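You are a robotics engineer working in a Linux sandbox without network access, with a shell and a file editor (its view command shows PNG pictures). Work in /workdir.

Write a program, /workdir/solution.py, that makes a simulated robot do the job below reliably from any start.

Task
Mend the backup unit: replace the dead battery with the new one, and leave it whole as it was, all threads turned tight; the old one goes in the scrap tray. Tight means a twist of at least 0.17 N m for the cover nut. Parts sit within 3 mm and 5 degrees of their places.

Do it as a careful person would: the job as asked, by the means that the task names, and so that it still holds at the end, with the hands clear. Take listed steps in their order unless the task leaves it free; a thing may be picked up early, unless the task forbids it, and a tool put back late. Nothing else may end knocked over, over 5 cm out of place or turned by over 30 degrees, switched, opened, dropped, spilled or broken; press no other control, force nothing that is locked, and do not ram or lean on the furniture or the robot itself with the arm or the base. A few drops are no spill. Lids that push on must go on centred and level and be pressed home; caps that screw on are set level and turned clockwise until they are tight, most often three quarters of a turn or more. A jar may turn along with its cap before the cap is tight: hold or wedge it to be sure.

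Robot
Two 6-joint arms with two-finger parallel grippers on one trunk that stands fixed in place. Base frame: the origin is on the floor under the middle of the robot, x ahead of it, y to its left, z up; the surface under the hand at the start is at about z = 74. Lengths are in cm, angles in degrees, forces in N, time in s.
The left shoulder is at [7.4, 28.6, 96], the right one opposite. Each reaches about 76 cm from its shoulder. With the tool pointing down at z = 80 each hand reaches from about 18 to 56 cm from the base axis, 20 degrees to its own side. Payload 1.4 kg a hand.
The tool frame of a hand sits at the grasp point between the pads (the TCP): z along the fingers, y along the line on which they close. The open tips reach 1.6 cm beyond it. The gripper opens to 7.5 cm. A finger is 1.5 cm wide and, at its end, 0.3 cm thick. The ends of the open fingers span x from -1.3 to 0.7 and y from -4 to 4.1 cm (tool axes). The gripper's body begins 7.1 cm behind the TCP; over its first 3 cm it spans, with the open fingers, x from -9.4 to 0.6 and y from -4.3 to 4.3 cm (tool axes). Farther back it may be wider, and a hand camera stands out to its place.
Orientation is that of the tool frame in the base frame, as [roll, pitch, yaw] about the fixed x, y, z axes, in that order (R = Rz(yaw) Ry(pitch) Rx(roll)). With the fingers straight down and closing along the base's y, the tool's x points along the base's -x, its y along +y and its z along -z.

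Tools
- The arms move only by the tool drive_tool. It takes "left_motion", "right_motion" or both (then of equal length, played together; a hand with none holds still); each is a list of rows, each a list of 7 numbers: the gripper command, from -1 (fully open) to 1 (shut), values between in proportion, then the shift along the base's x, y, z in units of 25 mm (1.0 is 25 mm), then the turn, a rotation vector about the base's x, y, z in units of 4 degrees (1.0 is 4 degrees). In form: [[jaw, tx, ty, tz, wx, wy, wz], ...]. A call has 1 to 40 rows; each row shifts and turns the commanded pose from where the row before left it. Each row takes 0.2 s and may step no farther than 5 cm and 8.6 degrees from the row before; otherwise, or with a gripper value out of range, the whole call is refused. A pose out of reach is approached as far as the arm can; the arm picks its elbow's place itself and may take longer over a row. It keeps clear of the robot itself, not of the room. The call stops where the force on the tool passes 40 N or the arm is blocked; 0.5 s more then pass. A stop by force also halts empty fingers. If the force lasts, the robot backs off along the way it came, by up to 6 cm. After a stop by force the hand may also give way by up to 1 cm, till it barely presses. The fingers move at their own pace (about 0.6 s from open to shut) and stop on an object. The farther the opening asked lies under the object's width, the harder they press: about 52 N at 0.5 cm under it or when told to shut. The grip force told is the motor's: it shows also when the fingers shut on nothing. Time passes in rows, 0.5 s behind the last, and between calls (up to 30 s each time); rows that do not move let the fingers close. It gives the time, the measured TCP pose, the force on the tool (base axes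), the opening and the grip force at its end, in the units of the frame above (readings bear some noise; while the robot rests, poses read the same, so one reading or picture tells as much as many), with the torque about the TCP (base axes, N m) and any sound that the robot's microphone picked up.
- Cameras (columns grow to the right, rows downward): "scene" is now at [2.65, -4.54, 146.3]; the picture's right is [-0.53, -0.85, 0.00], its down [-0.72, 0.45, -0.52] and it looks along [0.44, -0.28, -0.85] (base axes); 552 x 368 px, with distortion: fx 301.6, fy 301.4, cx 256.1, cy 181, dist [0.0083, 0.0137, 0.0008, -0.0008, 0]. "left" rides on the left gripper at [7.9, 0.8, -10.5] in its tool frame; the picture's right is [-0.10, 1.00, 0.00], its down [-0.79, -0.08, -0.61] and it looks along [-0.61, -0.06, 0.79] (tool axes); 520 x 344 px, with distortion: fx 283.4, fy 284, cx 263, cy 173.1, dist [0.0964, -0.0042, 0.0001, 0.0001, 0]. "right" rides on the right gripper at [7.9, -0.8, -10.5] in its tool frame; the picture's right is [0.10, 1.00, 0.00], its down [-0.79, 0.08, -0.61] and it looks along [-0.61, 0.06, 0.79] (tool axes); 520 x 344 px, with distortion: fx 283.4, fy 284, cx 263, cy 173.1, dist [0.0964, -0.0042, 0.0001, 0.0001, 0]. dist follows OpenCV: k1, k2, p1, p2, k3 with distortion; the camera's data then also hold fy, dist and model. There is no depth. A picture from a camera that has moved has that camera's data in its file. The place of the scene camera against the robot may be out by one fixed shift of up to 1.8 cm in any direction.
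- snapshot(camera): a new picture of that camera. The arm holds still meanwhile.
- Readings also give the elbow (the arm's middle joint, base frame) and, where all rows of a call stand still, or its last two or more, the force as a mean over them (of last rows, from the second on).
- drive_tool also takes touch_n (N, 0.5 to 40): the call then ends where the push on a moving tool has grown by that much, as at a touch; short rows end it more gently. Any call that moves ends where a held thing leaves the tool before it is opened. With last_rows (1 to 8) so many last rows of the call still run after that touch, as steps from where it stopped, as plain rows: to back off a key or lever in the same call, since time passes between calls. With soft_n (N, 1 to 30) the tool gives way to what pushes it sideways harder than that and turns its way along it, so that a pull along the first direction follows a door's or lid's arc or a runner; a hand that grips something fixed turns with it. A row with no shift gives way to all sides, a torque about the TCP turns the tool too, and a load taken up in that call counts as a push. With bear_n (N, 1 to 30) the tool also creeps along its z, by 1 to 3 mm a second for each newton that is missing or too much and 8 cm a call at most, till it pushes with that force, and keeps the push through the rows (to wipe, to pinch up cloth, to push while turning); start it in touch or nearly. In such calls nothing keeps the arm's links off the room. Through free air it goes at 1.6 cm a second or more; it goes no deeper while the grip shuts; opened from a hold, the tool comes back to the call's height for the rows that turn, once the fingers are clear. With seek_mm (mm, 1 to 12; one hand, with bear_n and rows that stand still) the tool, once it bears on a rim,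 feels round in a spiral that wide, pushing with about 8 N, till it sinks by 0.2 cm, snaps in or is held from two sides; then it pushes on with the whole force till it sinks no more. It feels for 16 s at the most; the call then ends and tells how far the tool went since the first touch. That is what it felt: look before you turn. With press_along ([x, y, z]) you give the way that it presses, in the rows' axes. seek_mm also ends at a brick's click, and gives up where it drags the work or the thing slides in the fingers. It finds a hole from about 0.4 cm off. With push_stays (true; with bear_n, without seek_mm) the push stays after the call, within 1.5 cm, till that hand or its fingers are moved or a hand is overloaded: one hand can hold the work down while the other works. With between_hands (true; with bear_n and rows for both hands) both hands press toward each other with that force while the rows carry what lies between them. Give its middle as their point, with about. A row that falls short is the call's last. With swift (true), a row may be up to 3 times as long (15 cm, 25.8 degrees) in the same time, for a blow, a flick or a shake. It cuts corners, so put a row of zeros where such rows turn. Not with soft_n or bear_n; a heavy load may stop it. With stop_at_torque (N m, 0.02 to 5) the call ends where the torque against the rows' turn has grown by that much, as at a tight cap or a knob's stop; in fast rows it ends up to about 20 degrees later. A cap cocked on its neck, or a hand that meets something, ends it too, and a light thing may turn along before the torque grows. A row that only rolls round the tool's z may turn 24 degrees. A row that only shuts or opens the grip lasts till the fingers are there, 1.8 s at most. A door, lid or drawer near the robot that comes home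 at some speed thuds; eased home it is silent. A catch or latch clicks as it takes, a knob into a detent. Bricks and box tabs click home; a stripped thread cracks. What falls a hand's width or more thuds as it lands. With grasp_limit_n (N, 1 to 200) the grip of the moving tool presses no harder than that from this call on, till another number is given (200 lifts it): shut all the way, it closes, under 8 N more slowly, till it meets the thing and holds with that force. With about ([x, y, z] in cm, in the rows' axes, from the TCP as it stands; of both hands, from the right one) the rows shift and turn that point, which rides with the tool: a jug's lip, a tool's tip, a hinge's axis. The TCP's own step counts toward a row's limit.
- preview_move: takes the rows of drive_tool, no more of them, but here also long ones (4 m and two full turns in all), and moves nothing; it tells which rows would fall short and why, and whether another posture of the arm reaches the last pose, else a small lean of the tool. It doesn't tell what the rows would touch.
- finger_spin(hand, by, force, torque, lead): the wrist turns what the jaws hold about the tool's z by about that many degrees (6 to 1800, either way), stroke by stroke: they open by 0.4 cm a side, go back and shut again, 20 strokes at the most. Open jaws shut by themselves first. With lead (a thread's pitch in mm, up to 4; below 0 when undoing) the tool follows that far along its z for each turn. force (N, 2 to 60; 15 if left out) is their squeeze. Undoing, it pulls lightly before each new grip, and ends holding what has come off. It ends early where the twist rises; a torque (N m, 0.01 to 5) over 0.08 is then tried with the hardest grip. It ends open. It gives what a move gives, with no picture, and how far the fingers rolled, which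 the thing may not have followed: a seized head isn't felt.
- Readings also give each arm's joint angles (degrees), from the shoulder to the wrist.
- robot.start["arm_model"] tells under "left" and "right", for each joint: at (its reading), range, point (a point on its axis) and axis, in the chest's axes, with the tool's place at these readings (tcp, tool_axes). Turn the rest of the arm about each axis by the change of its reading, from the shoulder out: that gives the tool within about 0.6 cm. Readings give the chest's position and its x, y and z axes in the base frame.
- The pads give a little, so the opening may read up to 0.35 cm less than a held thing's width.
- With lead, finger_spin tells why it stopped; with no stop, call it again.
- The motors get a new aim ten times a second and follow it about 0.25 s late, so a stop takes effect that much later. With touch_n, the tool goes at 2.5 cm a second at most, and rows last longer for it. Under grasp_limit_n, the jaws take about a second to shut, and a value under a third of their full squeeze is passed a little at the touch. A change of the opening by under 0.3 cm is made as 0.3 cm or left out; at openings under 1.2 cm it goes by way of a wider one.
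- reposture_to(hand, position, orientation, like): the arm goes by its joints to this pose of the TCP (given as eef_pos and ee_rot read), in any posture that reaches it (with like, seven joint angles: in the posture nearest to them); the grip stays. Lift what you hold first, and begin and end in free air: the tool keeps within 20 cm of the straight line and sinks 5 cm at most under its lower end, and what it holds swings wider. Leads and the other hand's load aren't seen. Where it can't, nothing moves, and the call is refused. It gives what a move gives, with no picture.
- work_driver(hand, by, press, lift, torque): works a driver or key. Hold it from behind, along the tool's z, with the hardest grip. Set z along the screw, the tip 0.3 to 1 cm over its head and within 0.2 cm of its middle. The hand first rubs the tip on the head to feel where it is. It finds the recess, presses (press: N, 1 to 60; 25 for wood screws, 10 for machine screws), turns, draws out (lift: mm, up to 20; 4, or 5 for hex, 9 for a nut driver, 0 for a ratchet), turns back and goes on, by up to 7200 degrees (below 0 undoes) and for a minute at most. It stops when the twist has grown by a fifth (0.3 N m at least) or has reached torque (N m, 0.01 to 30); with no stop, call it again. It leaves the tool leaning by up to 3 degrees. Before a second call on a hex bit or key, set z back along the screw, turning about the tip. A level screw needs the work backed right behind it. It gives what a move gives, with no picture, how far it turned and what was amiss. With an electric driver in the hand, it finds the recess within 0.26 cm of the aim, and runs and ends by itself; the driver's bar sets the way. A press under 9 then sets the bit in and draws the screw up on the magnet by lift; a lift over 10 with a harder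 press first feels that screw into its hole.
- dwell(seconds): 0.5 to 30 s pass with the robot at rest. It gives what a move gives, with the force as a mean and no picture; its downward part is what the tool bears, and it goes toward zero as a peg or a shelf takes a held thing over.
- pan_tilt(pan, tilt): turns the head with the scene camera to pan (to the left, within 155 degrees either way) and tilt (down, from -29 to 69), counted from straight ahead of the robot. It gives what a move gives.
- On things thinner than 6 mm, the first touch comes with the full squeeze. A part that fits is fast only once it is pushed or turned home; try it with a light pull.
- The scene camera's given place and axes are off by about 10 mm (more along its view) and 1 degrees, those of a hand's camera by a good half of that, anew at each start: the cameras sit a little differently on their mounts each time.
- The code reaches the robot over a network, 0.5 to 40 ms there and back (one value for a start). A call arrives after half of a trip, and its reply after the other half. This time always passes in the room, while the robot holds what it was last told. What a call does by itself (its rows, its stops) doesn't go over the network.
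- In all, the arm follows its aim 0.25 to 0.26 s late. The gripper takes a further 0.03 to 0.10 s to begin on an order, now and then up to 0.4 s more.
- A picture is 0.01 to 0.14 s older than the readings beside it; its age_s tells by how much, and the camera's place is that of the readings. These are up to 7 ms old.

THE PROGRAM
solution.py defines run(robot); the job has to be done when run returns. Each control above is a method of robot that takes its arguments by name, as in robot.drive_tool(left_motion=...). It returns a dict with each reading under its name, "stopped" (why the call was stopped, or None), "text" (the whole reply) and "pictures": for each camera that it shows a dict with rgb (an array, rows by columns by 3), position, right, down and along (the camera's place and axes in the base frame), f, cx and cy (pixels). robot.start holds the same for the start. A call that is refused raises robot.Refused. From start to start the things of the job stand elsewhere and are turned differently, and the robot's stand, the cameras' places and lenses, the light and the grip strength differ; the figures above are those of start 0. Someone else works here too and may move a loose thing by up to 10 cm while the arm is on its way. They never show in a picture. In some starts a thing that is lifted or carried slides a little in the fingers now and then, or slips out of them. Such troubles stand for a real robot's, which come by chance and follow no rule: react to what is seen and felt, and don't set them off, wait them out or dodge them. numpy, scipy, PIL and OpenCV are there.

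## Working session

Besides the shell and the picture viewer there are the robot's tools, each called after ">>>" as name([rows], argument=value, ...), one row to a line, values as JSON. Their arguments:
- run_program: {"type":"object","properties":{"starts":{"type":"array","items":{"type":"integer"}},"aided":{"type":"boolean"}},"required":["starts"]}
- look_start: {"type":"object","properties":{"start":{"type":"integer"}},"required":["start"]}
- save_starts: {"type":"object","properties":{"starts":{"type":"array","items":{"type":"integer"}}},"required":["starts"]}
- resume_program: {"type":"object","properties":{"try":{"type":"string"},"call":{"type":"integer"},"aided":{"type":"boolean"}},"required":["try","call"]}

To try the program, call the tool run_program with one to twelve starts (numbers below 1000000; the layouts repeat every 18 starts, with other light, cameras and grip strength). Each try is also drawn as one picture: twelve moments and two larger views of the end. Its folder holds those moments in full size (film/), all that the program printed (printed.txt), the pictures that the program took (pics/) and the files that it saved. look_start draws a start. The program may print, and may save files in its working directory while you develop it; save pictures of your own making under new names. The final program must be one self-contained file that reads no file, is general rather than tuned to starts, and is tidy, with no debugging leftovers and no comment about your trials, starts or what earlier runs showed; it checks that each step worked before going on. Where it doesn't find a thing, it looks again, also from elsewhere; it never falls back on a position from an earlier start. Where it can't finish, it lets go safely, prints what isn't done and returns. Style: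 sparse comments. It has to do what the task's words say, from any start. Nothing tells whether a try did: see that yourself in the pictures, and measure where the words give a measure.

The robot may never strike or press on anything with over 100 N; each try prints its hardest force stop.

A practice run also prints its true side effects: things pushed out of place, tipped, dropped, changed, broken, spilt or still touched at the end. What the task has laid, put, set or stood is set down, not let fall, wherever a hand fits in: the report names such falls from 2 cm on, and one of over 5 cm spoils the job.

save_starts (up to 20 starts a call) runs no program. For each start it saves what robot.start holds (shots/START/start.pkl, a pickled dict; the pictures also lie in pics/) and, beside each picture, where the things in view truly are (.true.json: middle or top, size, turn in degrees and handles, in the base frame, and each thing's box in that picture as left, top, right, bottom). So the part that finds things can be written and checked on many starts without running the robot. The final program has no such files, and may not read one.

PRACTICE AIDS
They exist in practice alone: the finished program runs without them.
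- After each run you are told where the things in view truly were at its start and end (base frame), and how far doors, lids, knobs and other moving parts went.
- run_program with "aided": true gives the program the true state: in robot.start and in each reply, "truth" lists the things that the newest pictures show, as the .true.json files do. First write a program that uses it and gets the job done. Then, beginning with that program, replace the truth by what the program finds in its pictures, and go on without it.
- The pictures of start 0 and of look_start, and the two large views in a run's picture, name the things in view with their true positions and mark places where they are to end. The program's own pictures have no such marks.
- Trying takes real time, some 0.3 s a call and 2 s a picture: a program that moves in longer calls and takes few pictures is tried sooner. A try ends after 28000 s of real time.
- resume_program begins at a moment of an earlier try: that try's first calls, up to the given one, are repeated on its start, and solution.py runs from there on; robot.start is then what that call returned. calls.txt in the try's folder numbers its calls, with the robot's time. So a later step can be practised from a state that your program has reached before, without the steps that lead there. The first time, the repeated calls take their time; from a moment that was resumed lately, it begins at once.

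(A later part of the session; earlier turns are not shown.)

```bash
cd /workdir; cat src/c_vision.py src/d_parts.py
```

```text
# ---------------------------------------------------------------- shapes and their outlines

class Shape:
    """Coloured boxes and upright cylinders, with sample points along their edges."""

    def __init__(self, origin=(0, 0, 0), step=0.3):
        self.origin, self.step = np.array(origin, float), step
        self.boxes, self.cylinders = np.zeros((0, 9), 'f4'), np.zeros((0, 8), 'f4')
        self.edges = np.zeros((0, 11))  # point, direction, outward, rounding, weight

    def _edge(self, a, b, outward, rounding, weight, step):
        n = max(1, round(norm(b - a) / (step or self.step)))
        rows = [[*(a + u * (b - a)), *unit(b - a), *outward, rounding, weight] for u in (np.arange(n) + 0.5) / n]
        self.edges = np.vstack([self.edges, rows])

    def box(self, x, y, z, colour, rounding=0.0, weight=1.0, step=None):
        low, high = np.sort([x, y, z]).T - self.origin
        self.boxes = np.vstack([self.boxes, [*low, *high, *colour]]).astype('f4')
        thin = high - low < 0.05
        for k, si, sj in itertools.product(range(3), (-1, 1), (-1, 1)):
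            i, j = (k + 1) % 3, (k + 2) % 3
            if not weight or thin[k] or (thin[i] and si < 0) or (thin[j] and sj < 0):
                continue
            outward = np.zeros(3)
            outward[i], outward[j] = si, sj
            a = (low + high) / 2 + outward * ((high - low) / 2 - rounding)
            b = a.copy()
            a[k], b[k] = low[k] + rounding, high[k] - rounding
            self._edge(a, b, outward, rounding, weight, step)
        return self

    def cylinder(self, x, y, radius, z, colour, weight=1.0, step=None):
        low, high = np.array([[x, y, z[0]], [x, y, z[1]]]) - self.origin
        self.cylinders = np.vstack([self.cylinders, [*low[:2], radius, low[2], high[2], *colour]]).astype('f4')
        if weight:
            tall = z[1] - z[0] > 0.05
            spokes = rz(np.linspace(0, 360, max(10, int(6.3 * radius / (step or self.step))), False))
            for centre in (low, high) if tall else (high,):
                rows = [[*(centre + radius * R[:, 0]), *R[:, 1], *R[:, 0], 0, weight] for R in spokes]
                self.edges = np.vstack([self.edges, rows])
            for a, b in ((low, high), (high, low)) if tall else ():
                self._edge(a, b, np.zeros(3), radius, weight, step)
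        return self

    def plus(self, other, shift):
        both = Shape()
        both.boxes = np.vstack([self.boxes, other.boxes + [*shift, *shift, 0, 0, 0]]).astype('f4')
        both.cylinders = np.vstack([self.cylinders,
                                    other.cylinders + [*shift[:2], 0, shift[2], shift[2], 0, 0, 0]]).astype('f4')
        both.edges = np.vstack([self.edges, other.edges + [*shift, *np.zeros(8)]])
        return both

    def blocks(self):
        """The eight corners of a box round each piece."""
        bounds = [b[:6].reshape(2, 3).T for b in self.boxes]
        bounds += [[(x - r, x + r), (y - r, y + r), (z0, z1)] for x, y, r, z0, z1 in self.cylinders[:, :5]]
        return np.array([list(itertools.product(*b)) for b in bounds], float)

    def cast(self, eye, rays):
        """Depth, colour and face number of what each ray meets first."""
        rays, eye = np.where(np.abs(rays) < 1e-7, 1e-7, rays).astype('f4'), eye.astype('f4')
        B, C = self.boxes, self.cylinders
        ends = [((B[:, i] - eye[i]) / rays[:, i, None], (B[:, 3 + i] - eye[i]) / rays[:, i, None]) for i in range(3)]
        near = np.array([np.minimum(*e) for e in ends])
        box_in, box_out = near.max(0), np.min([np.maximum(*e) for e in ends], 0)
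        dx, dy = eye[0] - C[:, 0], eye[1] - C[:, 1]
        a, b = (rays[:, :2] ** 2).sum(1)[:, None], rays[:, :1] * dx + rays[:, 1:2] * dy
        root = np.sqrt(np.maximum(b * b - a * (dx * dx + dy * dy - C[:, 2] ** 2), 0))
        z0, z1 = (C[:, 3] - eye[2]) / rays[:, 2:], (C[:, 4] - eye[2]) / rays[:, 2:]
        wall, cap = (-b - root) / a, np.minimum(z0, z1)
        enter = np.hstack([box_in, np.maximum(wall, cap)])
        leave = np.hstack([box_out, np.minimum((root - b) / a, np.maximum(z0, z1))])
        enter[(enter >= leave) | (enter < 0)] = np.inf
        rows, first = np.arange(len(rays)), enter.argmin(1)
        depth = enter[rows, first]
        axis = np.hstack([(near[1] == box_in) + 2 * (near[2] == box_in), 2 * (cap > wall)])[rows, first].clip(0, 2)
        colour = np.vstack([B[:, 6:], C[:, 5:]])[first] * np.where(axis == 2, 1, 0.7)[:, None]
        colour[np.isinf(depth)] = np.nan
        return depth, colour, np.where(np.isinf(depth), -1, 3 * first + axis)


def cast(scene, rays):
    """Casts rays from the origin on a list of (shape, pose); faces of the first shape are under 3000."""
    depth, colour, face = np.full(len(rays), 1e4), np.full((len(rays), 3), np.nan), np.full(len(rays), -1)
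    for i, (shape, T) in enumerate(scene):
        d, c, f = shape.cast(inv(T)[:3, 3], rays @ T[:3, :3])
        m = d < depth
        depth[m], colour[m], face[m] = d[m], c[m], f[m] + 3000 * i
    return depth, colour, face


def sample(image, uv):
    uv = uv.astype('f4')
    return cv2.remap(image, uv[..., 0], uv[..., 1], cv2.INTER_LINEAR, borderMode=cv2.BORDER_REPLICATE)


class Outline:
    """Edge points of a shape, with their direction, outward normal and the colour step across them."""

    def __init__(self, points, along, outward, step, weight):
        self.points, self.along, self.outward, self.step, self.weight = points, along, outward, step, weight
        self.known = np.abs(step).sum(1) > 0


class Match:
    def __init__(self, T, fit, count):
        self.T, self.fit, self.count = T, fit, count


class View:
    """A picture and the pose of its camera. Public methods take poses in the base frame."""

    def __init__(self, picture):
        self.picture = picture
        self.camera = pose(np.array([picture['right'], picture['down'], picture['along']]).T, picture['position'])
        rgb = picture['rgb'].astype('f4')
        self.smooth, self.log = cv2.GaussianBlur(rgb, (0, 0), 0.7), np.log(rgb + 15)
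        self.hidden = np.zeros(rgb.shape[:2], bool)

    def project(self, P):
        p = self.picture
        z = np.maximum(P[..., 2], 1e-3)
        x, y = np.clip(P[..., 0] / z, -2, 2), np.clip(P[..., 1] / z, -2, 2)
        k1, k2, p1, p2, k3 = p['dist']
        r = np.minimum(x * x + y * y, 4)
        g = 1 + r * (k1 + r * (k2 + r * k3))
        return np.stack([(x * g + 2 * p1 * x * y + p2 * (r + 2 * x * x)) * p['f'] + p['cx'],
                         (y * g + p1 * (r + 2 * y * y) + 2 * p2 * x * y) * p['fy'] + p['cy']], -1)

    def shows(self, uv):
        rows, columns = self.hidden.shape
        u, v = np.moveaxis(np.round(uv).astype(int), -1, 0)
        inside = (u > 3) & (u < columns - 4) & (v > 3) & (v < rows - 4)
        return inside & ~self.hidden[v.clip(0, rows - 1), u.clip(0, columns - 1)]

    def _outline(self, scene, frame):
        shape, T = scene[0]
        E, R = shape.edges, T[:3, :3]
        P, along, outward = apply(T, E[:, :3]), E[:, 3:6] @ R.T, E[:, 6:9] @ R.T
        N = unit(np.cross(P, along))
        facing = (N * outward).sum(1)
        N[facing < 0] *= -1
        corner, rim = np.abs(E[:, 6:9]).sum(1) > 1.9, np.abs(facing) >= 0.999
        P = P + np.where((corner & ~rim)[:, None], unit(outward), N) * E[:, 9:10]
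        seen = (P[:, 2] > 2) & self.shows(self.project(P)) & (np.abs((unit(P) * along).sum(1)) < 0.97)
        P, N, E, blunt = P[seen], N[seen], E[seen], (corner & rim)[seen]
        distance = norm(P)
        offset = N * (0.7 * distance / self.picture['f'] + 0.45 * E[:, 9] * blunt)[:, None]
        (d0, c0, f0), (d1, c1, f1) = cast(scene, unit(P - offset)), cast(scene, unit(P + offset))
        room = 0.25 + E[:, 9] + 0.008 * distance
        own = np.where(d0 < d1, f0, f1) < 3000
        keep = (f0 != f1) & (np.abs(np.minimum(d0, d1) - distance) < room)
        keep &= own | (np.abs(np.maximum(d0, d1) - distance) < room)
        keep &= (f0 % 3 != f1 % 3) | (np.abs(d0 - d1) > 0.3) | (c0 != c1).any(1)
        step = c1 - c0
        for inner, outer, sign in ((c0, c1, 1), (c1, c0, -1)):
            hue, open_air = inner - inner.mean(1, keepdims=True), np.isnan(outer[:, 0])
            step[open_air & (inner.max(1) < 90)] = 60 * sign
            vivid = open_air & (hue.max(1) > 40)
            step[vivid] = -sign * hue[vivid]
        step = np.nan_to_num(step)
        faint = norm(step) < 25
        step[faint] = 0
        weight = E[:, 10] * np.where(faint, 0.4, 1)
        along, R = E[keep, 3:6] @ R.T, frame[:3, :3]
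        return Outline(apply(inv(frame), P[keep]), along @ R, N[keep] @ R, unit(step[keep]), weight[keep])

    def _normals(self, outline, T):
        uv = self.project(apply(T, outline.points))
        t = unit(self.project(apply(T, outline.points + 0.02 * outline.along)) - uv)
        n = np.c_[-t[:, 1], t[:, 0]]
        out = self.project(apply(T, outline.points + 0.02 * outline.outward)) - uv
        return uv, n * np.sign((out * n).sum(1))[:, None]

    def _edges(self, outline, T, reach):
        """The picture's edge next to each outline point, its normal and how sure it is."""
        uv, n = self._normals(outline, T)
        s = np.arange(-reach - 0.5, reach + 0.75, 0.5)
        across = uv[:, None] + s[None, :, None] * n[:, None]
        values = sum(sample(self.smooth, across + k * (n[:, None, ::-1] * [1, -1])) for k in (-1, 0, 1)) / 3
        g, s = values[:, 2:] - values[:, :-2], s[1:-1]
        g = np.where(outline.known[:, None], (g * outline.step[:, None]).sum(2), norm(g))
        peak = np.pad((g[:, 1:-1] >= g[:, :-2]) & (g[:, 1:-1] > g[:, 2:]), ((0, 0), (1, 1)))
        score = peak * np.sqrt(np.maximum(g, 0)) * np.exp(-(s / reach) ** 2)
        rows, j = np.arange(len(g)), score.argmax(1).clip(1, len(s) - 2)
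        a, b, c = g[rows, j - 1], g[rows, j], g[rows, j + 1]
        at = s[j] + 0.5 * np.clip((a - c) / np.minimum(2 * (a - 2 * b + c), -1e-6), -1, 1)
        return uv + at[:, None] * n, n, outline.weight * (score.max(1) > 0) * np.clip((b - 2) / 10, 0, 1)

    def _gradients(self, outline, T, n):
        """How far each outline point moves along n in the picture for a small twist of T."""
        P = apply(T, outline.points)
        uv = self.project(P)
        G = np.stack([((self.project(P + 1e-3 * e) - uv) * n).sum(1) * 1e3 for e in T[:3, :3].T], 1)
        return uv, np.c_[G, np.radians(np.cross(outline.points, G))]

    def _scores(self, outline, Ts, width):
        """How well each of the poses Ts puts the outline on colour steps of the expected kind."""
        image = cv2.GaussianBlur(np.sqrt(self.smooth + 10), (0, 0), width / 2)
        k = np.linspace(0, len(outline.points) - 1, min(160, len(outline.points))).astype(int)
        n, uv = self._normals(outline, Ts[0])[1][k], self.project(apply(Ts, outline.points[k]))
        step = sample(image, uv + width * n) - sample(image, uv - width * n)
        g = np.where(outline.known[k], (step * outline.step[k]).sum(2), 0.5 * norm(step))
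        return (np.tanh(g / 2.5) * self.shows(uv)) @ outline.weight[k] / outline.weight[k].sum()

    def _anneal(self, outline_at, prior, spread):
        """Promising poses round the prior, drawn at random and judged in ever sharper pictures."""
        random = np.random.default_rng(0)
        X = np.vstack([np.zeros(6), 1.3 * spread * random.normal(size=(1500, 6))])
        outline = outline_at(prior)
        if len(outline.points) < 8:
            return []
        J = self._gradients(outline, prior, self._normals(outline, prior)[1])[1] * spread
        H, found = J.T @ J / len(J), []
        for width in np.geomspace(np.clip(np.sqrt(np.trace(H)) / 3, 2.5, 11), 1.2, 6):
            score = self._scores(outline, prior @ twist(X), width) - 0.003 * ((X / spread) ** 2).sum(1)
            X = X[np.argsort(-score)[:25]]
            found.append(prior @ twist(X[0]))
            outline = max(outline_at(found[-1]), outline, key=lambda o: len(o.points) >= 8)
            scatter = np.linalg.inv(H / (0.45 * width) ** 2 + 4 * np.eye(6))
            X = np.vstack([X, np.repeat(X, 24, 0) + spread * random.multivariate_normal(np.zeros(6), scatter, 600)])
        return found[1::2]

    def _refine(self, outline_at, T, prior, spread, reaches):
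        W = np.diag(1 / np.array([*spread, 0.2]) ** 2)
        for i, reach in enumerate(reaches):
            if i in (0, len(reaches) - 2):
                outline = outline_at(T)
            if len(outline.points) < 8:
                return Match(T, 0, 0)
            at, n, sure = self._edges(outline, T, reach)
            dark, bleed = np.sign(outline.step.sum(1)), 0
            for _ in range(3):
                uv, J = self._gradients(outline, T, n)
                J, r = np.c_[J, dark], ((at - uv) * n).sum(1)
                w = sure / (1 + ((r - bleed * dark) / (0.25 * reach)) ** 2) ** 2
                x = np.linalg.solve(J.T @ (J * w[:, None]) + W, J.T @ (w * r) - W @ [*untwist(inv(prior) @ T), 0])
                T, bleed = T @ twist(x), x[6]
        match = Match(T, sure @ (np.abs(r - bleed * dark) < 1) / outline.weight.sum(), len(r))
        match.marks, match.r, match.sure = (uv, w > .3 * outline.weight), r - bleed * dark, sure  #DEV
        return match

    def track(self, shape, T, spread, others=(), frame=None):
        """Fits the shape's pose near T. The spread is that of shifts and turns in the frame."""
        to_camera, spread = inv(self.camera), np.array(spread, float)
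        frame = T if frame is None else frame
        prior, inner = to_camera @ frame, inv(frame) @ T
        others = [(s, to_camera @ U) for s, U in others]

        def outline_at(U):
            return self._outline([(shape, U @ inner)] + others, U)

        def merit(match):
            return match.fit * min(1, match.count / 40) - 0.004 * ((untwist(inv(prior) @ match.T) / spread) ** 2).sum()

        starts = [prior, *self._anneal(outline_at, prior, spread)]
        match = max((self._refine(outline_at, start, prior, spread, (5, 3, 2, 2)) for start in starts), key=merit)
        match.T = self.camera @ match.T @ inner
        self.marks = getattr(self, 'marks', []) + [getattr(match, 'marks', ([], []))]  #DEV
        return match

    def flat(self, xs, ys, z):
        """The picture's log colours on a level grid, and where it has any."""
        x, y = np.meshgrid(xs, ys, indexing='ij')
        uv = self.project(apply(inv(self.camera), np.stack([x, y, 0 * x + z], -1)))
        return sample(self.log, uv), self.shows(uv)

    def likeness(self, shape, T, others=()):
        """How well the colours in the picture agree with those of the shape, 1 at best."""
        to_camera = inv(self.camera)
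        P = apply(to_camera @ T, shape.blocks().reshape(-1, 3))
        P = P[:, :2] / np.maximum(P[:, 2:], 1)
        low, high = np.maximum(P.min(0), -1), np.minimum(P.max(0), 1)
        x, y = np.meshgrid(*np.linspace(low - 0.12 * (high - low), high + 0.12 * (high - low), 60).T)
        rays = unit(np.stack([x, y, 0 * x + 1], -1))
        _, colour, face = cast([(s, to_camera @ U) for s, U in [(shape, T), *others]], rays.reshape(-1, 3))
        uv = self.project(rays)
        use = cv2.dilate(((face >= 0) & (face < 3000)).reshape(60, 60).astype('u1'), np.ones((9, 9))) > 0
        use &= self.shows(uv)
        if use.sum() < 200:
            return 0.0
        a, b = expected(colour).reshape(60, 60, 3)[use], sample(self.log, uv)[use]
        a, b = a - a.mean(0), b - b.mean(0)
        return 2 * (a * b).sum() / ((a * a).sum() + (b * b).sum() + 1e-6)

    def search(self, shape, centre, radius, rest=np.eye(4), yaws=range(0, 360, 8), avoid=()):
        """Looks for the shape lying on the table within radius of centre; gives pose and likeness."""
        corners = apply(rest, shape.blocks().reshape(-1, 3))
        half = 1.15 * norm(corners[:, :2]).max() + 0.5
        cell, top = max(half / 32, radius / 220), TABLE + np.percentile(corners[:, 2], 70)
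        small, large = (np.arange(-n, n + 1) * cell for n in (int(half / cell), int((half + radius) / cell)))
        image, shown = self.flat(centre[0] + large, centre[1] + large, top)
        if shown.sum() < 50:
            return None, 0.0
        image = np.where(shown[..., None], image - np.median(image[shown], 0), 0).astype('f4')
        x, y = combos(small, small)
        eye = self.camera[:3, 3]
        rays = unit(np.c_[x + centre[0], y + centre[1], 0 * x + top] - eye)
        best, best_yaw = -1, 0
        for yaw in yaws:
            colour = cast([(shape, pose(p=-eye) @ standing(*centre[:2], yaw) @ rest)], rays)[1]
            colour = colour.reshape(len(small), len(small), 3)
            use = cv2.dilate(np.isfinite(colour[..., 0]).astype('f4'), np.ones((7, 7)))
            a = cv2.GaussianBlur(expected(colour), (0, 0), 0.7)
            a = (a - a[use > 0].mean(0)) * use[..., None]
            sums = [cv2.matchTemplate(c, use, cv2.TM_CCORR) for c in (*cv2.split(image), (image ** 2).sum(2))]
            variance = sums[3] - sum(s * s for s in sums[:3]) / use.sum()
            score = 2 * cv2.matchTemplate(image, a, cv2.TM_CCORR) / (variance + (a * a).sum())
            best, best_yaw = np.maximum(best, score), np.where(score > best, yaw, best_yaw)
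        found, offsets = [], (np.indices(best.shape).transpose(1, 2, 0) - len(best) // 2) * cell
        for place in avoid:
            best[norm(centre[:2] + offsets - place[:2]) < 2.5] = -1
        best[norm(offsets) > radius] = -1
        for _ in range(3):
            i, j = np.unravel_index(best.argmax(), best.shape)
            place = centre[:2] + offsets[i, j]
            cv2.circle(best, (int(j), int(i)), len(small) // 3, -1, -1)
            for yaw in (best_yaw[i, j], best_yaw[i, j] + 180):
                match = self.track(shape, standing(*place, yaw) @ rest, (2 * cell, 2 * cell, 0.5, 1, 1, 5))
                found.append((match.T, self.likeness(shape, match.T) * min(1, 0.5 + match.fit)))
        return max(found, key=lambda f: f[1])

    def fit_fingers(self, width, given):
        """The tool's pose in the camera, from the outline of the fingers."""
        steps = np.arange(-1.75, 1.8, 0.25)
        Ts = np.concatenate([[given], given @ pose(p=np.transpose(combos(steps, steps, steps)))])
        start = Ts[self._scores(finger_outline(width, given), Ts, 4).argmax()]
        return self._refine(lambda T: finger_outline(width, T), start, given, (3, 3, 3, 1.2, 1.2, 1.2),
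                            (10, 8, 6, 4, 3, 2, 2))

    def hide(self, solids):
        """Marks what lies behind these convex sets of points as not shown."""
        mask = np.zeros(self.hidden.shape, 'u1')
        for points in solids:
            uv = self.project(apply(inv(self.camera), points))
            cv2.fillConvexPoly(mask, cv2.convexHull(np.round(uv).astype('i4')), 1)
        self.hidden |= mask > 0

    def filled(self, other):
        """This view with its hidden parts taken from another picture of the same camera."""
        view = View({**self.picture, 'rgb': np.where(self.hidden[..., None], other.picture['rgb'], self.picture['rgb'])})
        view.camera, view.hidden = self.camera, self.hidden & other.hidden
        return view

    def hide_fingers(self, width, mount):
        mask = np.zeros(self.hidden.shape, 'u1')
        patches = [[[0.6, -6.5, -6.25], [0.6, 0, -6.25], [0.6, 6.5, -6.25], [0, 5, -9.5], [0, -5, -9.5]]]
        for side in (-1, 1):
            v, y = finger(side, width), side * width / 2
            patches += [[*v, [-7, y, -6]], [*v[3:8], [0.6, y, -6.5]]]
        for patch in patches:
            cv2.fillPoly(mask, [np.round(self.project(apply(mount, patch))).astype('i4')], 1)
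        self.hidden = cv2.dilate(mask, np.ones((7, 7), 'u1')) > 0


def expected(colour):
    return np.log(np.where(np.isnan(colour), [120, 140, 125], colour) + 15).astype('f4')


def finger(side, width):
    profile = np.array([[-5.72, 0.275, -4.22], [-1.755, 0.005, 0.15], [-0.49, 0.005, 1.56], [0.535, 0.015, 1.575],
                        [0.6, 0.265, 1.595], [0.61, 0.76, -1.165], [0.64, 2.325, -4.995], [0.7, 2.55, -6.4],
                        [0.3, 2.6, -7.3], [-3, 2.6, -7.3]])
    return (profile + [0, width / 2, 0]) * [1, side, 1]


def finger_outline(width, mount):
    eye, rows = inv(mount)[:3, 3], []
    for side in (-1, 1):
        v = finger(side, width)
        for i, (n, a, b) in enumerate([(14, 0.25, 1), (12, 0, 1), (5, 0, 1), (2, 0, 1), (12, 0, 1), (18, 0, 0.85)]):
            if i >= 3 or eye[1] * side < width / 2 - 0.3:
                along = unit(v[i + 1] - v[i])
                for u in a + (b - a) * (np.arange(n) + 0.5) / n:
                    p = v[i] + u * (v[i + 1] - v[i])
                    rows.append([p, along, -side * unit(np.cross(p - eye, along)), unit(np.ones(3))])
    return Outline(*np.swapaxes(rows, 0, 1), np.ones(len(rows)))


# ---------------------------------------------------------------- the parts
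# The unit's frame: origin on the table under its middle, x along it, its label towards -y.

BEIGE, CREAM, WHITE, STEEL = (170, 172, 152), (218, 215, 170), (190, 190, 185), (150, 150, 150)
GREY, DARK, BLACK, HOLE = (75, 75, 78), (45, 45, 48), (38, 38, 38), (10, 10, 10)
ORANGE, RED, YELLOW, BLUE = (200, 115, 40), (150, 40, 40), (175, 150, 25), (45, 55, 105)
GREEN, BOARD, CASING = (60, 140, 80), (25, 55, 35), (44, 44, 44)
STUDS = [(-7.2, -3.1), (7.2, -3.1)]
STUD_TOP, COVER_TOP, PITCH = 9.9, 8.8, 0.08


def case_shape():
    s = Shape(step=0.4)
    for k, (x, y) in zip((-1, 1), STUDS):
        s.box((-10, 10), (6.5 * k, 6.23 * k), (0.5, 4), GREY).box((10 * k, 9.73 * k), (-6.5, 6.5), (0.5, 4), GREY)
        s.cylinder(x, y, 0.25, (0.8, 7.5), GREY, 0).cylinder(x, y, 0.25, (7.5, STUD_TOP), STEEL, 0.5)
        for y, out in ((-4.42, -1), (0.02, 1)):
            s.box((4.93 * k, 5.26 * k), (y + 0.33 * out, y - 1.2 * out), (0.8, 2.9), DARK, step=0.3)
            s.box((3.73 * k, 5.26 * k), (y + 0.33 * out, y), (0.8, 2.9), DARK, step=0.3)
        s.box((1.8 * k, 1.57 * k), (1.9, 3.3), (1.3, 5), WHITE, step=0.25)
        s.box((-1.8, 1.8), (2.6 + 0.7 * k, 2.6 + 0.47 * k), (1.3, 5), WHITE, step=0.25)
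    s.box((-10, 10), (-6.5, 6.5), (0.5, 0.8), GREY, weight=0).box((-8.8, 8.8), (0.58, 5.65), (1.26, 1.3), BOARD)
    s.box((-8.5, -4.52), (1.6, 5.2), (1.3, 3.77), GREY)
    s.box((-7.56, -5.45), (1.33, 5.48), (1.3, 4), YELLOW, 0.3, step=0.3)
    for x, y in ((5, 4.4), (6.6, 4.4), (8, 2.4)):
        s.cylinder(x, y, 0.58, (1.3, 3.12), BLUE, step=0.3)
    return s


def cover_shape():
    s = Shape((0, 0, 4), 0.4).box((-10, 10), (-6.5, 6.5), (4, COVER_TOP), BEIGE)
    printed = (COVER_TOP, COVER_TOP + 0.01)
    for x in -8 + 0.801 * np.arange(20):
        s.box((x, x + 0.28), (2.83, 5.42), printed, BLACK, step=0.6)
    s.box((-3.51, 3.51), (-5.3, -2.29), printed, CREAM)
    return s.box((-3.16, 3.16), (-0.77, 0.77), (8.86, 10.96), BLACK, 0.2, step=0.25)


def nut_shape():
    s = Shape(step=0.2).cylinder(0, 0, 1.2, (0.42, 1.58), BLACK).cylinder(0, 0, 0.75, (0, 0.42), BLACK, 0)
    return s.cylinder(0, 0, 0.28, (1.58, 1.59), HOLE, step=0.15)


def bar_shape():
    s = Shape((0, -3.1, 6)).box((-8.2, 8.2), (-4.02, -2.18), (6.02, 6.45), ORANGE)
    for x, y in STUDS:
        s.cylinder(x, y, 0.33, (6.45, 6.46), BLACK, step=0.15)
    return s.box((-2.8, 2.8), (-3.81, -2.39), (6.45, 8.38), ORANGE, 0.15)


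def bridge_shape():
    s = Shape((0, 2.6, 4.2), 0.25).box((-1.8, 1.8), (1.8, 3.4), (5.08, 8.17), RED, 0.15)
    s.box((-1.2, 1.2), (2.5, 2.7), (4.2, 5.08), YELLOW, weight=0)
    return s.box((-1.2, 1.2), (-0.1, 1.8), (6.5, 6.9), RED).box((-4.2, 4.2), (-1.41, -0.1), (6.5, 6.9), RED)


def battery_shape(label, half_width):
    s = Shape().box((-4.85, 4.85), (-2.15, 2.15), (0, 5.2), CASING)
    s.box((-half_width, half_width), (-1.73, 0.33), (5.2, 5.21), label)
    s.box((2.85, 4.3), (0.8, 2), (5.2, 5.3), RED)
    for x in (-3.57, 3.57):
        s.box((x - 0.32, x + 0.32), (1, 1.9), (5.54, 5.58), STEEL, weight=0.5)
    s.box((-4.32, 4.32), (-2.16, -2.15), (0.77, 3.07), WHITE)
    return s.box((-4.32, 4.32), (-2.16, -2.15), (3.07, 4.24), GREEN)


def tray_shape():
    s = Shape(step=0.5).box((-7.5, 7.5), (-9.5, 9.5), (0, 0.4), RED, weight=0)
    for k in (-1, 1):
        s.box((-7.5, 7.5), (9.5 * k, 9.2 * k), (0, 3.5), RED).box((7.5 * k, 7.2 * k), (-9.5, 9.5), (0, 3.5), RED)
    return s


CASE, COVER, NUT, BAR, BRIDGE = case_shape(), cover_shape(), nut_shape(), bar_shape(), bridge_shape()
DEAD, NEW, TRAY = battery_shape(ORANGE, 1.6), battery_shape(GREEN, 2.05), tray_shape()
SHELL = Shape(step=0.4).box((-10, 10), (-6.5, 6.5), (0.5, 4), GREY).plus(COVER, (0, 0, 4))
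CLOSED = SHELL.plus(NUT, (*STUDS[0], COVER_TOP)).plus(NUT, (*STUDS[1], COVER_TOP))


class Grip:
    """The tool's pose on a part."""

    def __init__(self, point, yaw, lean, width, cost=0.0):
        self.T, self.lean = pose(down(yaw, lean), point), lean
        self.width, self.opening = width, min(width + 2.2, 7.5)
        self.cost = cost + abs(lean - 8) / 25

    def turned(self, angle):
        grip = copy.copy(self)
        grip.T = pose(rz(angle)) @ self.T
        return grip


class Thing:
    def __init__(self, name, shape, weight=0.0, seat=(0, 0, 0), grips=(), lift=0.0, entry=0.0, rest=np.eye(4)):
        self.name, self.shape, self.weight, self.grips = name, shape, weight, list(grips)
        self.seat, self.rest = pose(p=seat), rest  # its pose in the unit, and when lying on a table
        self.lift, self.entry = lift, entry  # heights over the seat: clear of its guides, meeting them
        self.T, self.inside, self.claims = None, False, []
        corners = shape.blocks().reshape(-1, 3)
        low, high = corners.min(0), corners.max(0)
        self.points = np.transpose(combos(*np.linspace(low, high, 7).T[:2], [low[2]]))


def make_nut(name, stud):
    grips = [Grip((0, 0, 2.05), 0, lean, 2.3) for lean in (0, 8, 15, 22, 30, 38)]
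    return Thing(name, NUT, 0.1, (*stud, COVER_TOP), grips, lift=4, entry=STUD_TOP - COVER_TOP)


def make_cover():
    leans = range(-8, 41, 8)
    grips = [Grip((0, 0, 6.75), yaw, lean, 1.55) for yaw in (0, 180) for lean in leans]
    grips += [Grip((0, 0, 6.6), yaw, lean, 6.3, cost=2) for yaw in (90, 270) for lean in leans]
    return Thing('cover', COVER, 2.0, (0, 0, 4), grips, lift=7, entry=1.4)


def make_bar():
    leans = range(-8, 41, 8)
    grips = [Grip((0, 0, 2.6), yaw, lean, 1.35) for yaw in (0, 180) for lean in leans]
    grips += [Grip((0, 0, 2.5), yaw, lean, 5.6, cost=2) for yaw in (90, 270) for lean in leans]
    return Thing('clamp bar', BAR, 0.3, (0, -3.1, 6), grips, lift=5.2, entry=STUD_TOP - 6)


def make_bridge():
    grips = [Grip((0, 0, 3.6), yaw, lean, 3.55) for yaw in (90, 270) for lean in range(-24, 41, 8)]
    return Thing('contact bridge', BRIDGE, 0.3, (0, 2.6, 4.2), grips, lift=4, entry=0.8,
                 rest=pose(rx(30), (0, 0, 0.05)))


def make_battery(name, shape):
    grips = [Grip((x, 0, 4.4), yaw, lean, 4.3, abs(x) / 2)
             for x in (-3, -1.5, 0, 1.5, 3) for yaw in (0, 180) for lean in (-8, 0, 10, 20, 30, 40, 48, 55, 60)]
    return Thing(name, shape, 5.5, (0, -2.2, 0.8), grips, lift=6, entry=2.1)
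```

```bash
cd /workdir; cat src/e_ground.py src/f_arm.py src/g_plan.py
```

```text
# ---------------------------------------------------------------- the ground and what stands on it

CELL = 0.5
XS, YS = np.arange(0, 115, CELL), np.arange(-85, 85, CELL)
SURFACE_TINTS = [((-0.21, -0.14), 0.08), ((0.04, -0.07), 0.06), ((0.21, -0.39), 0.085)]  # log red, blue over green


def cells(P):
    return (np.round((P[..., 0] - XS[0]) / CELL).astype(int).clip(0, len(XS) - 1),
            np.round((P[..., 1] - YS[0]) / CELL).astype(int).clip(0, len(YS) - 1))


def paint(layer, points, value):
    cv2.fillConvexPoly(layer, cv2.convexHull(np.transpose(cells(points)[::-1]).astype('i4')), float(value))


def grown(layer, radius):
    size = 2 * round(radius / CELL) + 1
    return cv2.dilate(layer, cv2.getStructuringElement(cv2.MORPH_ELLIPSE, (size, size)))


def depth_in(mask):
    return cv2.distanceTransform(mask.astype('u1'), cv2.DIST_L2, 5) * CELL


def heights(placed):
    layer = np.zeros((len(XS), len(YS)), 'f4')
    for corners in sorted((b for shape, T in placed for b in apply(T, shape.blocks())), key=lambda b: b[:, 2].max()):
        paint(layer, corners, corners[:, 2].max() - TABLE)
    return layer


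def closed(mask, radius):
    return depth_in(depth_in(~mask) <= radius) > radius


def bare_ground(view, placed):
    """Where the picture shows bare table top, and how high the unknown things behind it may be."""
    def covered(points):
        eye, layer = view.camera[:3, 3], np.zeros(shown.shape, 'u1')
        for P in points:
            paint(layer, np.vstack([P[P[:, 2] < TABLE + 12], eye + (P - eye) * (eye[2] - TABLE) / (eye[2] - P[:, 2:])]), 1)
        return grown(layer, 1.5) > 0

    colour, shown = view.flat(XS, YS, TABLE)
    colour = cv2.GaussianBlur(colour, (0, 0), 0.8)
    known = covered([apply(T, shape.blocks().reshape(-1, 3)) for shape, T in placed])
    plain = (norm(np.dstack(np.gradient(colour, axis=(0, 1)))) < 0.08) & shown & ~known
    tint = cv2.GaussianBlur(colour[..., ::2] - colour[..., 1:2], (0, 0), 1.5)

    def surfaces(cast):
        mat, bench, wood = (plain & (norm(tint - cast - t) < spread) for t, spread in SURFACE_TINTS)
        return mat, bench & (colour[..., 1] > np.percentile(colour[shown, 1], 95) - 0.5), wood

    steps = np.arange(-0.1, 0.11, 0.025)
    mat, bench, wood = max(map(surfaces, np.transpose(combos(steps, steps))),
                           key=lambda s: 2 * s[0].sum() + s[1].sum() + s[2].sum())
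    # Paper looks like the bench: keep only wide stretches, and keep off the rim of what lies behind them.
    bench, wood = (~closed(~(closed(m, 1.1) | known), 3.4) for m in (bench, wood))
    bare = closed(mat | bench | wood | known, 2.1)
    labels = cv2.connectedComponents(bare.astype('u1'))[1]
    bare &= np.isin(labels, labels[known])
    if (bare & ~known).sum() * CELL ** 2 < 500:
        raise Trouble('the bench is not seen')
    grid = np.stack(np.meshgrid(XS, YS, indexing='ij'), -1)
    behind = np.any([bare[cells(grid * k)] for k in np.arange(0.3, 0.95, 0.02)], 0)
    clutter = behind & shown & ~bare
    clutter |= bench & ~known & (depth_in(depth_in(clutter) < 3) < 6.5)
    return bare & ~clutter, np.minimum(1.4 * depth_in(clutter), 27)


def hand_points():
    """Points on the outside of the gripper's body, the camera and the wrist, in tool axes."""
    body = np.transpose(combos(np.linspace(-9.4, 0.6, 6), np.linspace(-4.3, 4.3, 5), (-7.1, -10)))
    camera = np.transpose(combos((6.3, 7.9, 9.5), (-2.2, 0, 2.2), (-10, -13)))
    bracket = np.transpose(combos((2, 4), (-1.5, 1.5), (-12,)))
    angle, z = combos(np.radians(range(0, 360, 45)), (-14, -18, -22, -26))
    return np.vstack([body, camera, bracket, np.c_[4.5 * np.cos(angle) - 4.4, 4.5 * np.sin(angle), z]])


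def finger_points(width):
    return np.array([a + u * (b - a) for side in (-1, 1) for v in [finger(side, width)]
                     for a, b in zip(v[:6], v[1:7]) for u in (0, 0.35, 0.7)])


def hand_with_fingers(width):
    return np.vstack([HAND, finger_points(width)])


def clearance(layer, T, points):
    """Least height of the points, carried by each pose T, over the layer."""
    P = apply(T.astype('f4'), points)
    return (P[..., 2] - TABLE - layer[cells(P)]).min(-1)


HAND = hand_points()


# ---------------------------------------------------------------- the arms

FRICTION = np.array([0.27, 0.85, 0.6, 0.6, 0.58, 0.45])  # how far a joint trails its command
STIFFNESS = np.array([140, 140, 140, 17, 17, 17.0])  # N cm per degree


class Link:
    """The robot and its latest readings."""

    def __init__(self, robot):
        self.robot, self.readings = robot, dict(robot.start)
        note_call(robot.start); DEV['calls'] = 0  #DEV

    def call(self, name, **arguments):
        reply = getattr(self.robot, name)(**arguments)
        self.readings.update(reply)
        note_call(reply)  #DEV
        return reply


class Arm:
    """A soft arm. Joint angles and poses are calibrated ones; commands allow for friction and load."""

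    def __init__(self, link, name):
        self.link, self.name, self.side = link, name, 1 if name == 'left' else -1
        self.offset, self.mount, self.mount_fit, self.jaw = np.zeros(6), None, -1.0, -1.0
        self.load, self.hold, self.weight = None, None, 0.0
        self.lag = np.c_[np.zeros(6), FRICTION]  # per joint: steady error, friction
        self.doubt = np.tile(np.diag([0.3, 0.15]) ** 2, (6, 1, 1))
        self.heading = np.zeros(6)
        self._read()
        self.aim, self.aim_q = fk(self.side, self.raw), self.raw

    def restart(self):
        """Sets the robot's command to the measured pose, since rows only tell changes to it."""
        self.aim, self.aim_q = fk(self.side, self.raw), self.raw
        self.link.call('reposture_to', hand=self.name, position=self.reading('eef_pos').tolist(),
                       orientation=self.reading('ee_rot').tolist(), like=self.reading('joint angles').tolist())
        self._read()

    def reading(self, key):
        return np.array(self.link.readings[f'{self.name}_{key}'])

    def _read(self):
        q, scale = np.delete(self.reading('joint angles'), 2), np.repeat([200, 33], 3)
        T = pose(Rotation.from_euler('xyz', self.reading('ee_rot'), degrees=True).as_matrix(), self.reading('eef_pos'))
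        J = scale[:, None] * jacobian(self.side, q)
        self.raw = q + np.linalg.solve(J.T @ J + 1100 * np.eye(6), J.T @ (scale * gap(fk(self.side, q), T)))

    @property
    def q(self):
        return self.raw + self.offset

    @property
    def T(self):
        return fk(self.side, self.q)

    @property
    def width(self):
        return float(self.reading('width'))

    def room(self, T):
        return slack(ik(self.side, T) - self.offset)

    def _send(self, aims, **options):
        rows = []
        for T in aims:
            for U in between(self.aim, T, *((14, 25.5) if options.get('swift') else (4.9, 8.5))):
                rows.append([self.jaw, *(gap(self.aim, U) / np.repeat([2.5, 4], 3)).tolist()])
                self.aim = U
        for i in range(0, len(rows), 40):
            reply = self.link.call('drive_tool', **{self.name + '_motion': rows[i:i + 40]}, **options)
            self._read()
            keep('moves2', (DEV['calls'], self.name, self.raw, ik(self.side, self.aim), self.heading, self.weight, DEV.get('mode'), self.reading('contact_force'), self.lag.copy()))  #DEV
            keep('moves', (DEV['calls'], self.name, self.raw, self.aim_q, self.reading('contact_force'), self.reading('torque'), self.width, self.weight, reply['stopped']))  #DEV
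            if reply['stopped']:
                log('STOPPED', reply['stopped'])  #DEV
                self.aim, self.aim_q = fk(self.side, self.raw), self.raw
                return False
        return True

    def follow(self, path, free=True, push=0.0, opening=None, **options):
        """Goes through joint angles, pushing down with that force if met. Free moves teach the lag."""
        start = at = self.q
        aims, moved = [], np.zeros(6, bool)
        if opening is not None:
            self.jaw, aims = float(np.clip(1 - opening / 3.75, -1, 1)), [self.aim]
        for q in path:
            go = np.abs(q - at) > 0.06
            self.heading, at, moved = np.where(go, np.sign(q - at), self.heading), np.where(go, q, at), moved | go
            self.aim_q = np.where(go, q - self.offset - self.lag[:, 0] + self.heading * self.lag[:, 1], self.aim_q)
            sag = (self.weight - push) * np.degrees(jacobian(self.side, q)[2]) / STIFFNESS
            aims.append(fk(self.side, np.clip(self.aim_q + sag, *LIMITS.T)))
        DEV['mode'] = (free, push, len(path), options)  #DEV
        if not self._send(aims, **options):
            return False
        if free and not push:
            miss = gap(self.T, fk(self.side, at))
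            if norm(miss[:3]) > 3.5 or norm(miss[3:]) > 7:
                log('SHORT', self.q - at)  #DEV
                self.restart()
                return False
            self._learn(self.q - start, at - start, moved)
        return True

    def _learn(self, gone, asked, moved):
        self.doubt += np.diag([0.3, 0.15]) ** 2 * min(np.abs(gone).max() / 25, 1)
        for j in np.flatnonzero(moved):
            H = np.array([1, -self.heading[j]])
            miss = self.raw[j] - self.aim_q[j] - H @ self.lag[j]
            stuck = gone[j] * self.heading[j] < 0.04 and abs(asked[j]) < 0.5
            if not (stuck and miss * self.heading[j] > 0):
                K = self.doubt[j] @ H / (H @ self.doubt[j] @ H + 0.12 ** 2)
                self.lag[j] += K * miss
                self.doubt[j] -= np.outer(K, H @ self.doubt[j])
        self.lag[:, 1] = self.lag[:, 1].clip(0.4 * FRICTION, 2 * FRICTION)

    def line(self, T, step=2.5, **options):
        path = ik(self.side, np.array(between(self.T, T, step, 6)))
        if slack(path[-1]) < -4:
            raise Trouble(f'the {self.name} arm does not reach')
        return self.follow(path, **options)

    def nudge(self, T, point=(0, 0, 0), tolerance=(0.05, 0.05, 0.1, 0.6, 0.6, 0.4), **options):
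        """A fine step towards T with those joints that are worth unsticking."""
        J = jacobian(self.side, self.q, point) / np.array(tolerance)[:, None]
        miss = gap(self.T @ pose(p=point), T @ pose(p=point)) / tolerance

        def step(use):
            dq = np.linalg.lstsq(J * use, miss, rcond=None)[0]
            return dq * (np.abs(dq) > 0.07)

        def cost(dq):
            scatter = (dq != 0) * np.where(np.sign(dq) == self.heading, 0.05, 0.12) * (0.4 + FRICTION)
            return ((J @ dq - miss) ** 2).sum() + ((J * scatter) ** 2).sum()

        return self.follow([self.q + min(map(step, itertools.product((0, 1), repeat=6)), key=cost)], **options)

    def relax(self):
        """Brings the command to where the arm is, so that it stays there when it lets go."""
        self.heading, self.aim_q = np.zeros(6), self.raw - self.lag[:, 0]
        self.follow([self.q], free=False)

    def grip(self, opening, **options):
        self.follow([], free=False, opening=opening, **options)

    def points(self):
        """Points on the hand and on what it holds, in tool axes."""
        points = hand_with_fingers(self.width)
        return np.vstack([points, apply(inv(self.hold.T), self.load.points)]) if self.load else points

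    def links(self):
        """Convex sets of points round the upper arm, the forearm and the hand."""
        cube = np.transpose(combos(*[(-5.5, 5.5)] * 3))
        joints = shoulder(self.side), self.reading('elbow'), apply(self.T, [-4.4, 0, -24])
        return [np.vstack([a + cube, b + cube]) for a, b in zip(joints, joints[1:])] + [apply(self.T, self.points())]

    def _snapshot(self):
        return View(self.link.call('snapshot', camera=self.name)['pictures'][self.name])

    def find_mount(self):
        """Measures how the camera sits on the hand."""
        self.grip(5.5)
        view = self._snapshot()
        match = view.fit_fingers(self.width, inv(view.camera) @ fk(self.side, self.raw))
        log('mount', match.fit, untwist(inv(inv(view.camera) @ fk(self.side, self.raw)) @ match.T))  #DEV
        if match.fit > self.mount_fit:
            self.mount, self.mount_fit = match.T, match.fit

    def look(self):
        view = self._snapshot()
        view.camera = self.T @ inv(self.mount)
        view.hide_fingers(self.width, self.mount)
        keep_view(view, self.name, self.link.readings, mount=self.mount, raw=self.raw, offset=self.offset, heading=self.heading)  #DEV
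        return view


# ---------------------------------------------------------------- planning

HOVER = 4.0


class Leg:
    """One carry: which arm takes the thing how, and where it puts it."""

    def __init__(self, arm, grip, start, target, final, cost):
        self.arm, self.grip, self.start, self.target, self.final, self.cost = arm, grip, start, target, final, cost

    def claim(self, thing):
        """Points that the hand and the thing take up at either end."""
        points = np.vstack([apply(self.grip.T, hand_with_fingers(self.grip.opening)), thing.points])
        return np.vstack([apply(self.start, points), apply(self.target, points)])


class Terrain:
    """What a hand that moves one thing has to keep clear of, and where the thing may be put."""

    def __init__(self, bare, clutter, placed, claims=()):
        built = heights(placed)
        layer = np.maximum(built, clutter)
        self.wide, self.tight = grown(layer, 1.5), grown(layer, 0.5)
        self.bare = bare & (built == 0)
        self.ceiling = np.full(layer.shape, 50, 'f4')
        for P in claims:
            np.minimum.at(self.ceiling, cells(P), P[:, 2] - TABLE)
        self.ceiling = -grown(-self.ceiling, 2.5)

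    def effort(self, arm, T, opening, lift, inside=False):
        """The cost of each tool pose T; infinite where it or the lift from it is out of reach or blocked."""
        room = np.minimum(arm.room(T), arm.room(raised(T, lift)))
        cost = np.where(room > 3, 25 / np.maximum(room, 3), np.inf)
        k = np.flatnonzero(room > 3)
        clear = clearance(self.wide, T[k], HAND)
        cost[k] += np.where(clear > 0.9, 1 / np.maximum(clear, 0.9), np.inf)
        if not inside:
            cost[k[clearance(self.tight, T[k], finger_points(opening + 1)) < 0.1]] = np.inf
        return cost

    def spots(self, thing):
        """Poses in which the thing can lie on bare table, and their costs."""
        corners = apply(thing.rest, thing.shape.blocks().reshape(-1, 3))
        low, high = corners.min(0), corners.max(0)
        x, y = combos(*(np.linspace(a, b, int((b - a) / 2) + 2) for a, b in zip(low[:2], high[:2])))
        margin = depth_in(self.bare & (self.ceiling > high[2] + 1))
        i, j = 3 * np.array(np.nonzero(margin[:156:3, ::3] > 1.8))
        k, yaw = combos(np.arange(len(i)), np.arange(0, 360, 15))
        T = standing(XS[i[k]], YS[j[k]], yaw)
        least = margin[cells(apply(T.astype('f4'), np.c_[x, y, 0 * x]))].min(1)
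        return T[least > 1.8] @ thing.rest, 6 / least[least > 1.8].clip(0, 6)


def tray_spots(tray):
    x, y, yaw = combos(np.arange(-4, 4.1), np.arange(-6, 6.1), np.arange(0, 360, 10))
    T = standing(x, y, yaw, 0.4)
    margin = ([7.2, 9.2] - np.abs(apply(T, DEAD.blocks()[0])[..., :2])).min((1, 2))
    return tray @ T[margin > 1], 4 / margin[margin > 1]


def plan_route(arms, terrain, thing, goals, goal_costs, seated=None, relay=True, held=None):
    """The cheapest carries that bring the thing to one of the goals, by way of the table if need be.

    A goal in the unit comes with the terrain `seated`. With held = (arm, grip) the thing is in that hand."""
    def efforts(ways, places, within):
        lift, inside = thing.lift if within else HOVER, bool(within)
        return np.array([(within or terrain).effort(arm, places @ grip.T, grip.opening, lift, inside)
                         for arm, grip in ways])

    ways = [(arm, grip) for arm in arms for grip in thing.grips]
    extra = np.array([grip.cost for _, grip in ways])
    first, first_cost = ([held], np.zeros(1)) if held else (ways, efforts(ways, thing.T[None], thing.inside and terrain)[:, 0] + extra)
    first, first_cost = list(itertools.compress(first, first_cost < np.inf)), first_cost[first_cost < np.inf, None]
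    if not first or not len(goals):
        return []
    cost = first_cost + efforts(first, goals, seated) + goal_costs
    i, goal = np.unravel_index(cost.argmin(), cost.shape)
    best, least = [Leg(*first[i], thing.T, goals[goal], True, cost[i, goal])], cost[i, goal]
    if relay and least > 7:
        spots, spot_costs = terrain.spots(thing)
        if len(spots):
            table, first_table = efforts(ways, spots, False), efforts(first, spots, False)
            ends, onward, stages = goals, efforts(ways, goals, seated) + goal_costs, []
            for _ in range(2):
                total = table + (onward.min(1) + extra + 3)[:, None]
                stages.insert(0, (total.argmin(0), onward.argmin(1), ends))
                value = total.min(0) + spot_costs
                cost = first_cost + first_table + value
                i, spot = np.unravel_index(cost.argmin(), cost.shape)
                if cost[i, spot] < least:
                    least = cost[i, spot]
                    best = [Leg(*first[i], thing.T, spots[spot], False, least)]
                    for way_at, end_of, places in stages:
                        way = way_at[spot]
                        spot = end_of[way]
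                        best.append(Leg(*ways[way], best[-1].target, places[spot], places is goals, least))
                ends, onward = spots, table + value
    return best if least < np.inf else []


def dragged(T, point, move):
    """Where standing poses T get to when that point of each is dragged by move."""
    for _ in range(8):
        r = (T[:, :3, :3] @ point)[:, :2]
        arm = np.c_[-r[:, 1], r[:, 0]]
        turn = (arm * move).sum(1) / 8 / (8 + (r * r).sum(1))
        x, y = (T[:, :2, 3] + move / 8 - turn[:, None] * arm).T
        T = standing(x, y, yaw_of(T) + np.degrees(turn))
    return T


def plan_drag(arms, terrain, without, battery):
    """A sweep of the shut fingers against one corner that brings a battery better within reach."""
    def ease(T):
        rooms = np.array([a.room(T @ g.T) - 2 * g.cost for a in arms for g in battery.grips if g.lean > 35])
        return rooms.max(0).clip(-99, 16)

    best, least = None, -ease(battery.T[None])[0] - 0.5
    margin = depth_in(without.bare)
    for arm, corner in itertools.product(arms, DEAD.blocks()[0, ::2]):
        place = apply(battery.T, corner)
        turn, lean, roll, z, side, length = combos(np.arange(-50, 51, 10), (40, 50, 56, 62, 68, 74), (-90, -45, 0, 45, 90),
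                                                   (3.6, 4.4), (-1, 1), (3, 4.5, 6))
        yaw = bearing(place - shoulder(arm.side)) + turn
        R, ahead, across = down(yaw, lean) @ rz(roll), rz(yaw)[:, :, 0], side[:, None] * rz(yaw)[:, :, 1]
        flank = (apply(pose(R), [[0.6, 0.6, 0], [0.6, -0.6, 0], [-1.7, 0, 0]]) * across[:, None]).sum(2).max(1)
        start = pose(R, place + z[:, None] * UP + 0.2 * ahead - (flank[:, None] + 1.3) * across)
        move = length[:, None] * unit(across - 0.4 * ahead)
        end = pose(p=1.3 * across + move) @ start
        cost = terrain.effort(arm, start, 0, HOVER) + without.effort(arm, end, 0, HOVER) + 9 * (flank > 1.1)
        k = np.flatnonzero(cost < np.inf)
        if not len(k):
            continue
        cost = cost[k] + without.effort(arm, pose(R[k], (start + end)[k, :3, 3] / 2), 0, HOVER)
        after = dragged(np.repeat(battery.T[None], len(k), 0), corner, move[k, :2])
        cost = 0.2 * cost - ease(after) + 99 * (margin[cells(apply(after, DEAD.blocks()[0]))].min(1) < 0.7)
        if cost.min() < least + 2:
            i = cost.argmin()
            best, least = (arm, start[k[i]], end[k[i]], after[i]), cost[i] - 2
    return best


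class Stroke:
    """How an arm works a nut: its grip, and the tool's yaws at either end of a stroke."""

    def __init__(self, arm, grip, low, high, cost):
        self.arm, self.grip, self.low, self.high, self.cost = arm, grip, low, high, cost

    def path(self, axis, start, end, step):
        yaws = start + (end - start) * eased(abs(end - start) / step)
        return ik(self.arm.side, axis @ pose(rz(yaws)) @ self.grip.T)


def plan_stroke(ways, terrain, nut, seat):
    found, yaws = [], np.arange(-360, 360, 5)
    for arm, grip in ways:
        T = seat @ pose(rz(yaws)) @ grip.T
        good = np.isfinite(terrain.effort(arm, T, grip.opening, nut.lift, True)) & (arm.room(T) > 8)
        good &= ik(arm.side, T)[:, 2] > 42
        runs = np.split(np.arange(len(yaws)), np.flatnonzero(~good))
        run = max((r[good[r]] for r in runs), key=len)
        if len(run) > 8:
            trim = max(0, len(run) - 43) // 2
            low, high = yaws[run[trim]], yaws[run[-1 - trim]]
            found.append(Stroke(arm, grip, low, high, 600 / (high - low) + abs(grip.lean - 15) / 20))
    if not found:
        raise Trouble(f'no arm can turn the {nut.name}')
    return min(found, key=lambda s: s.cost)
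```

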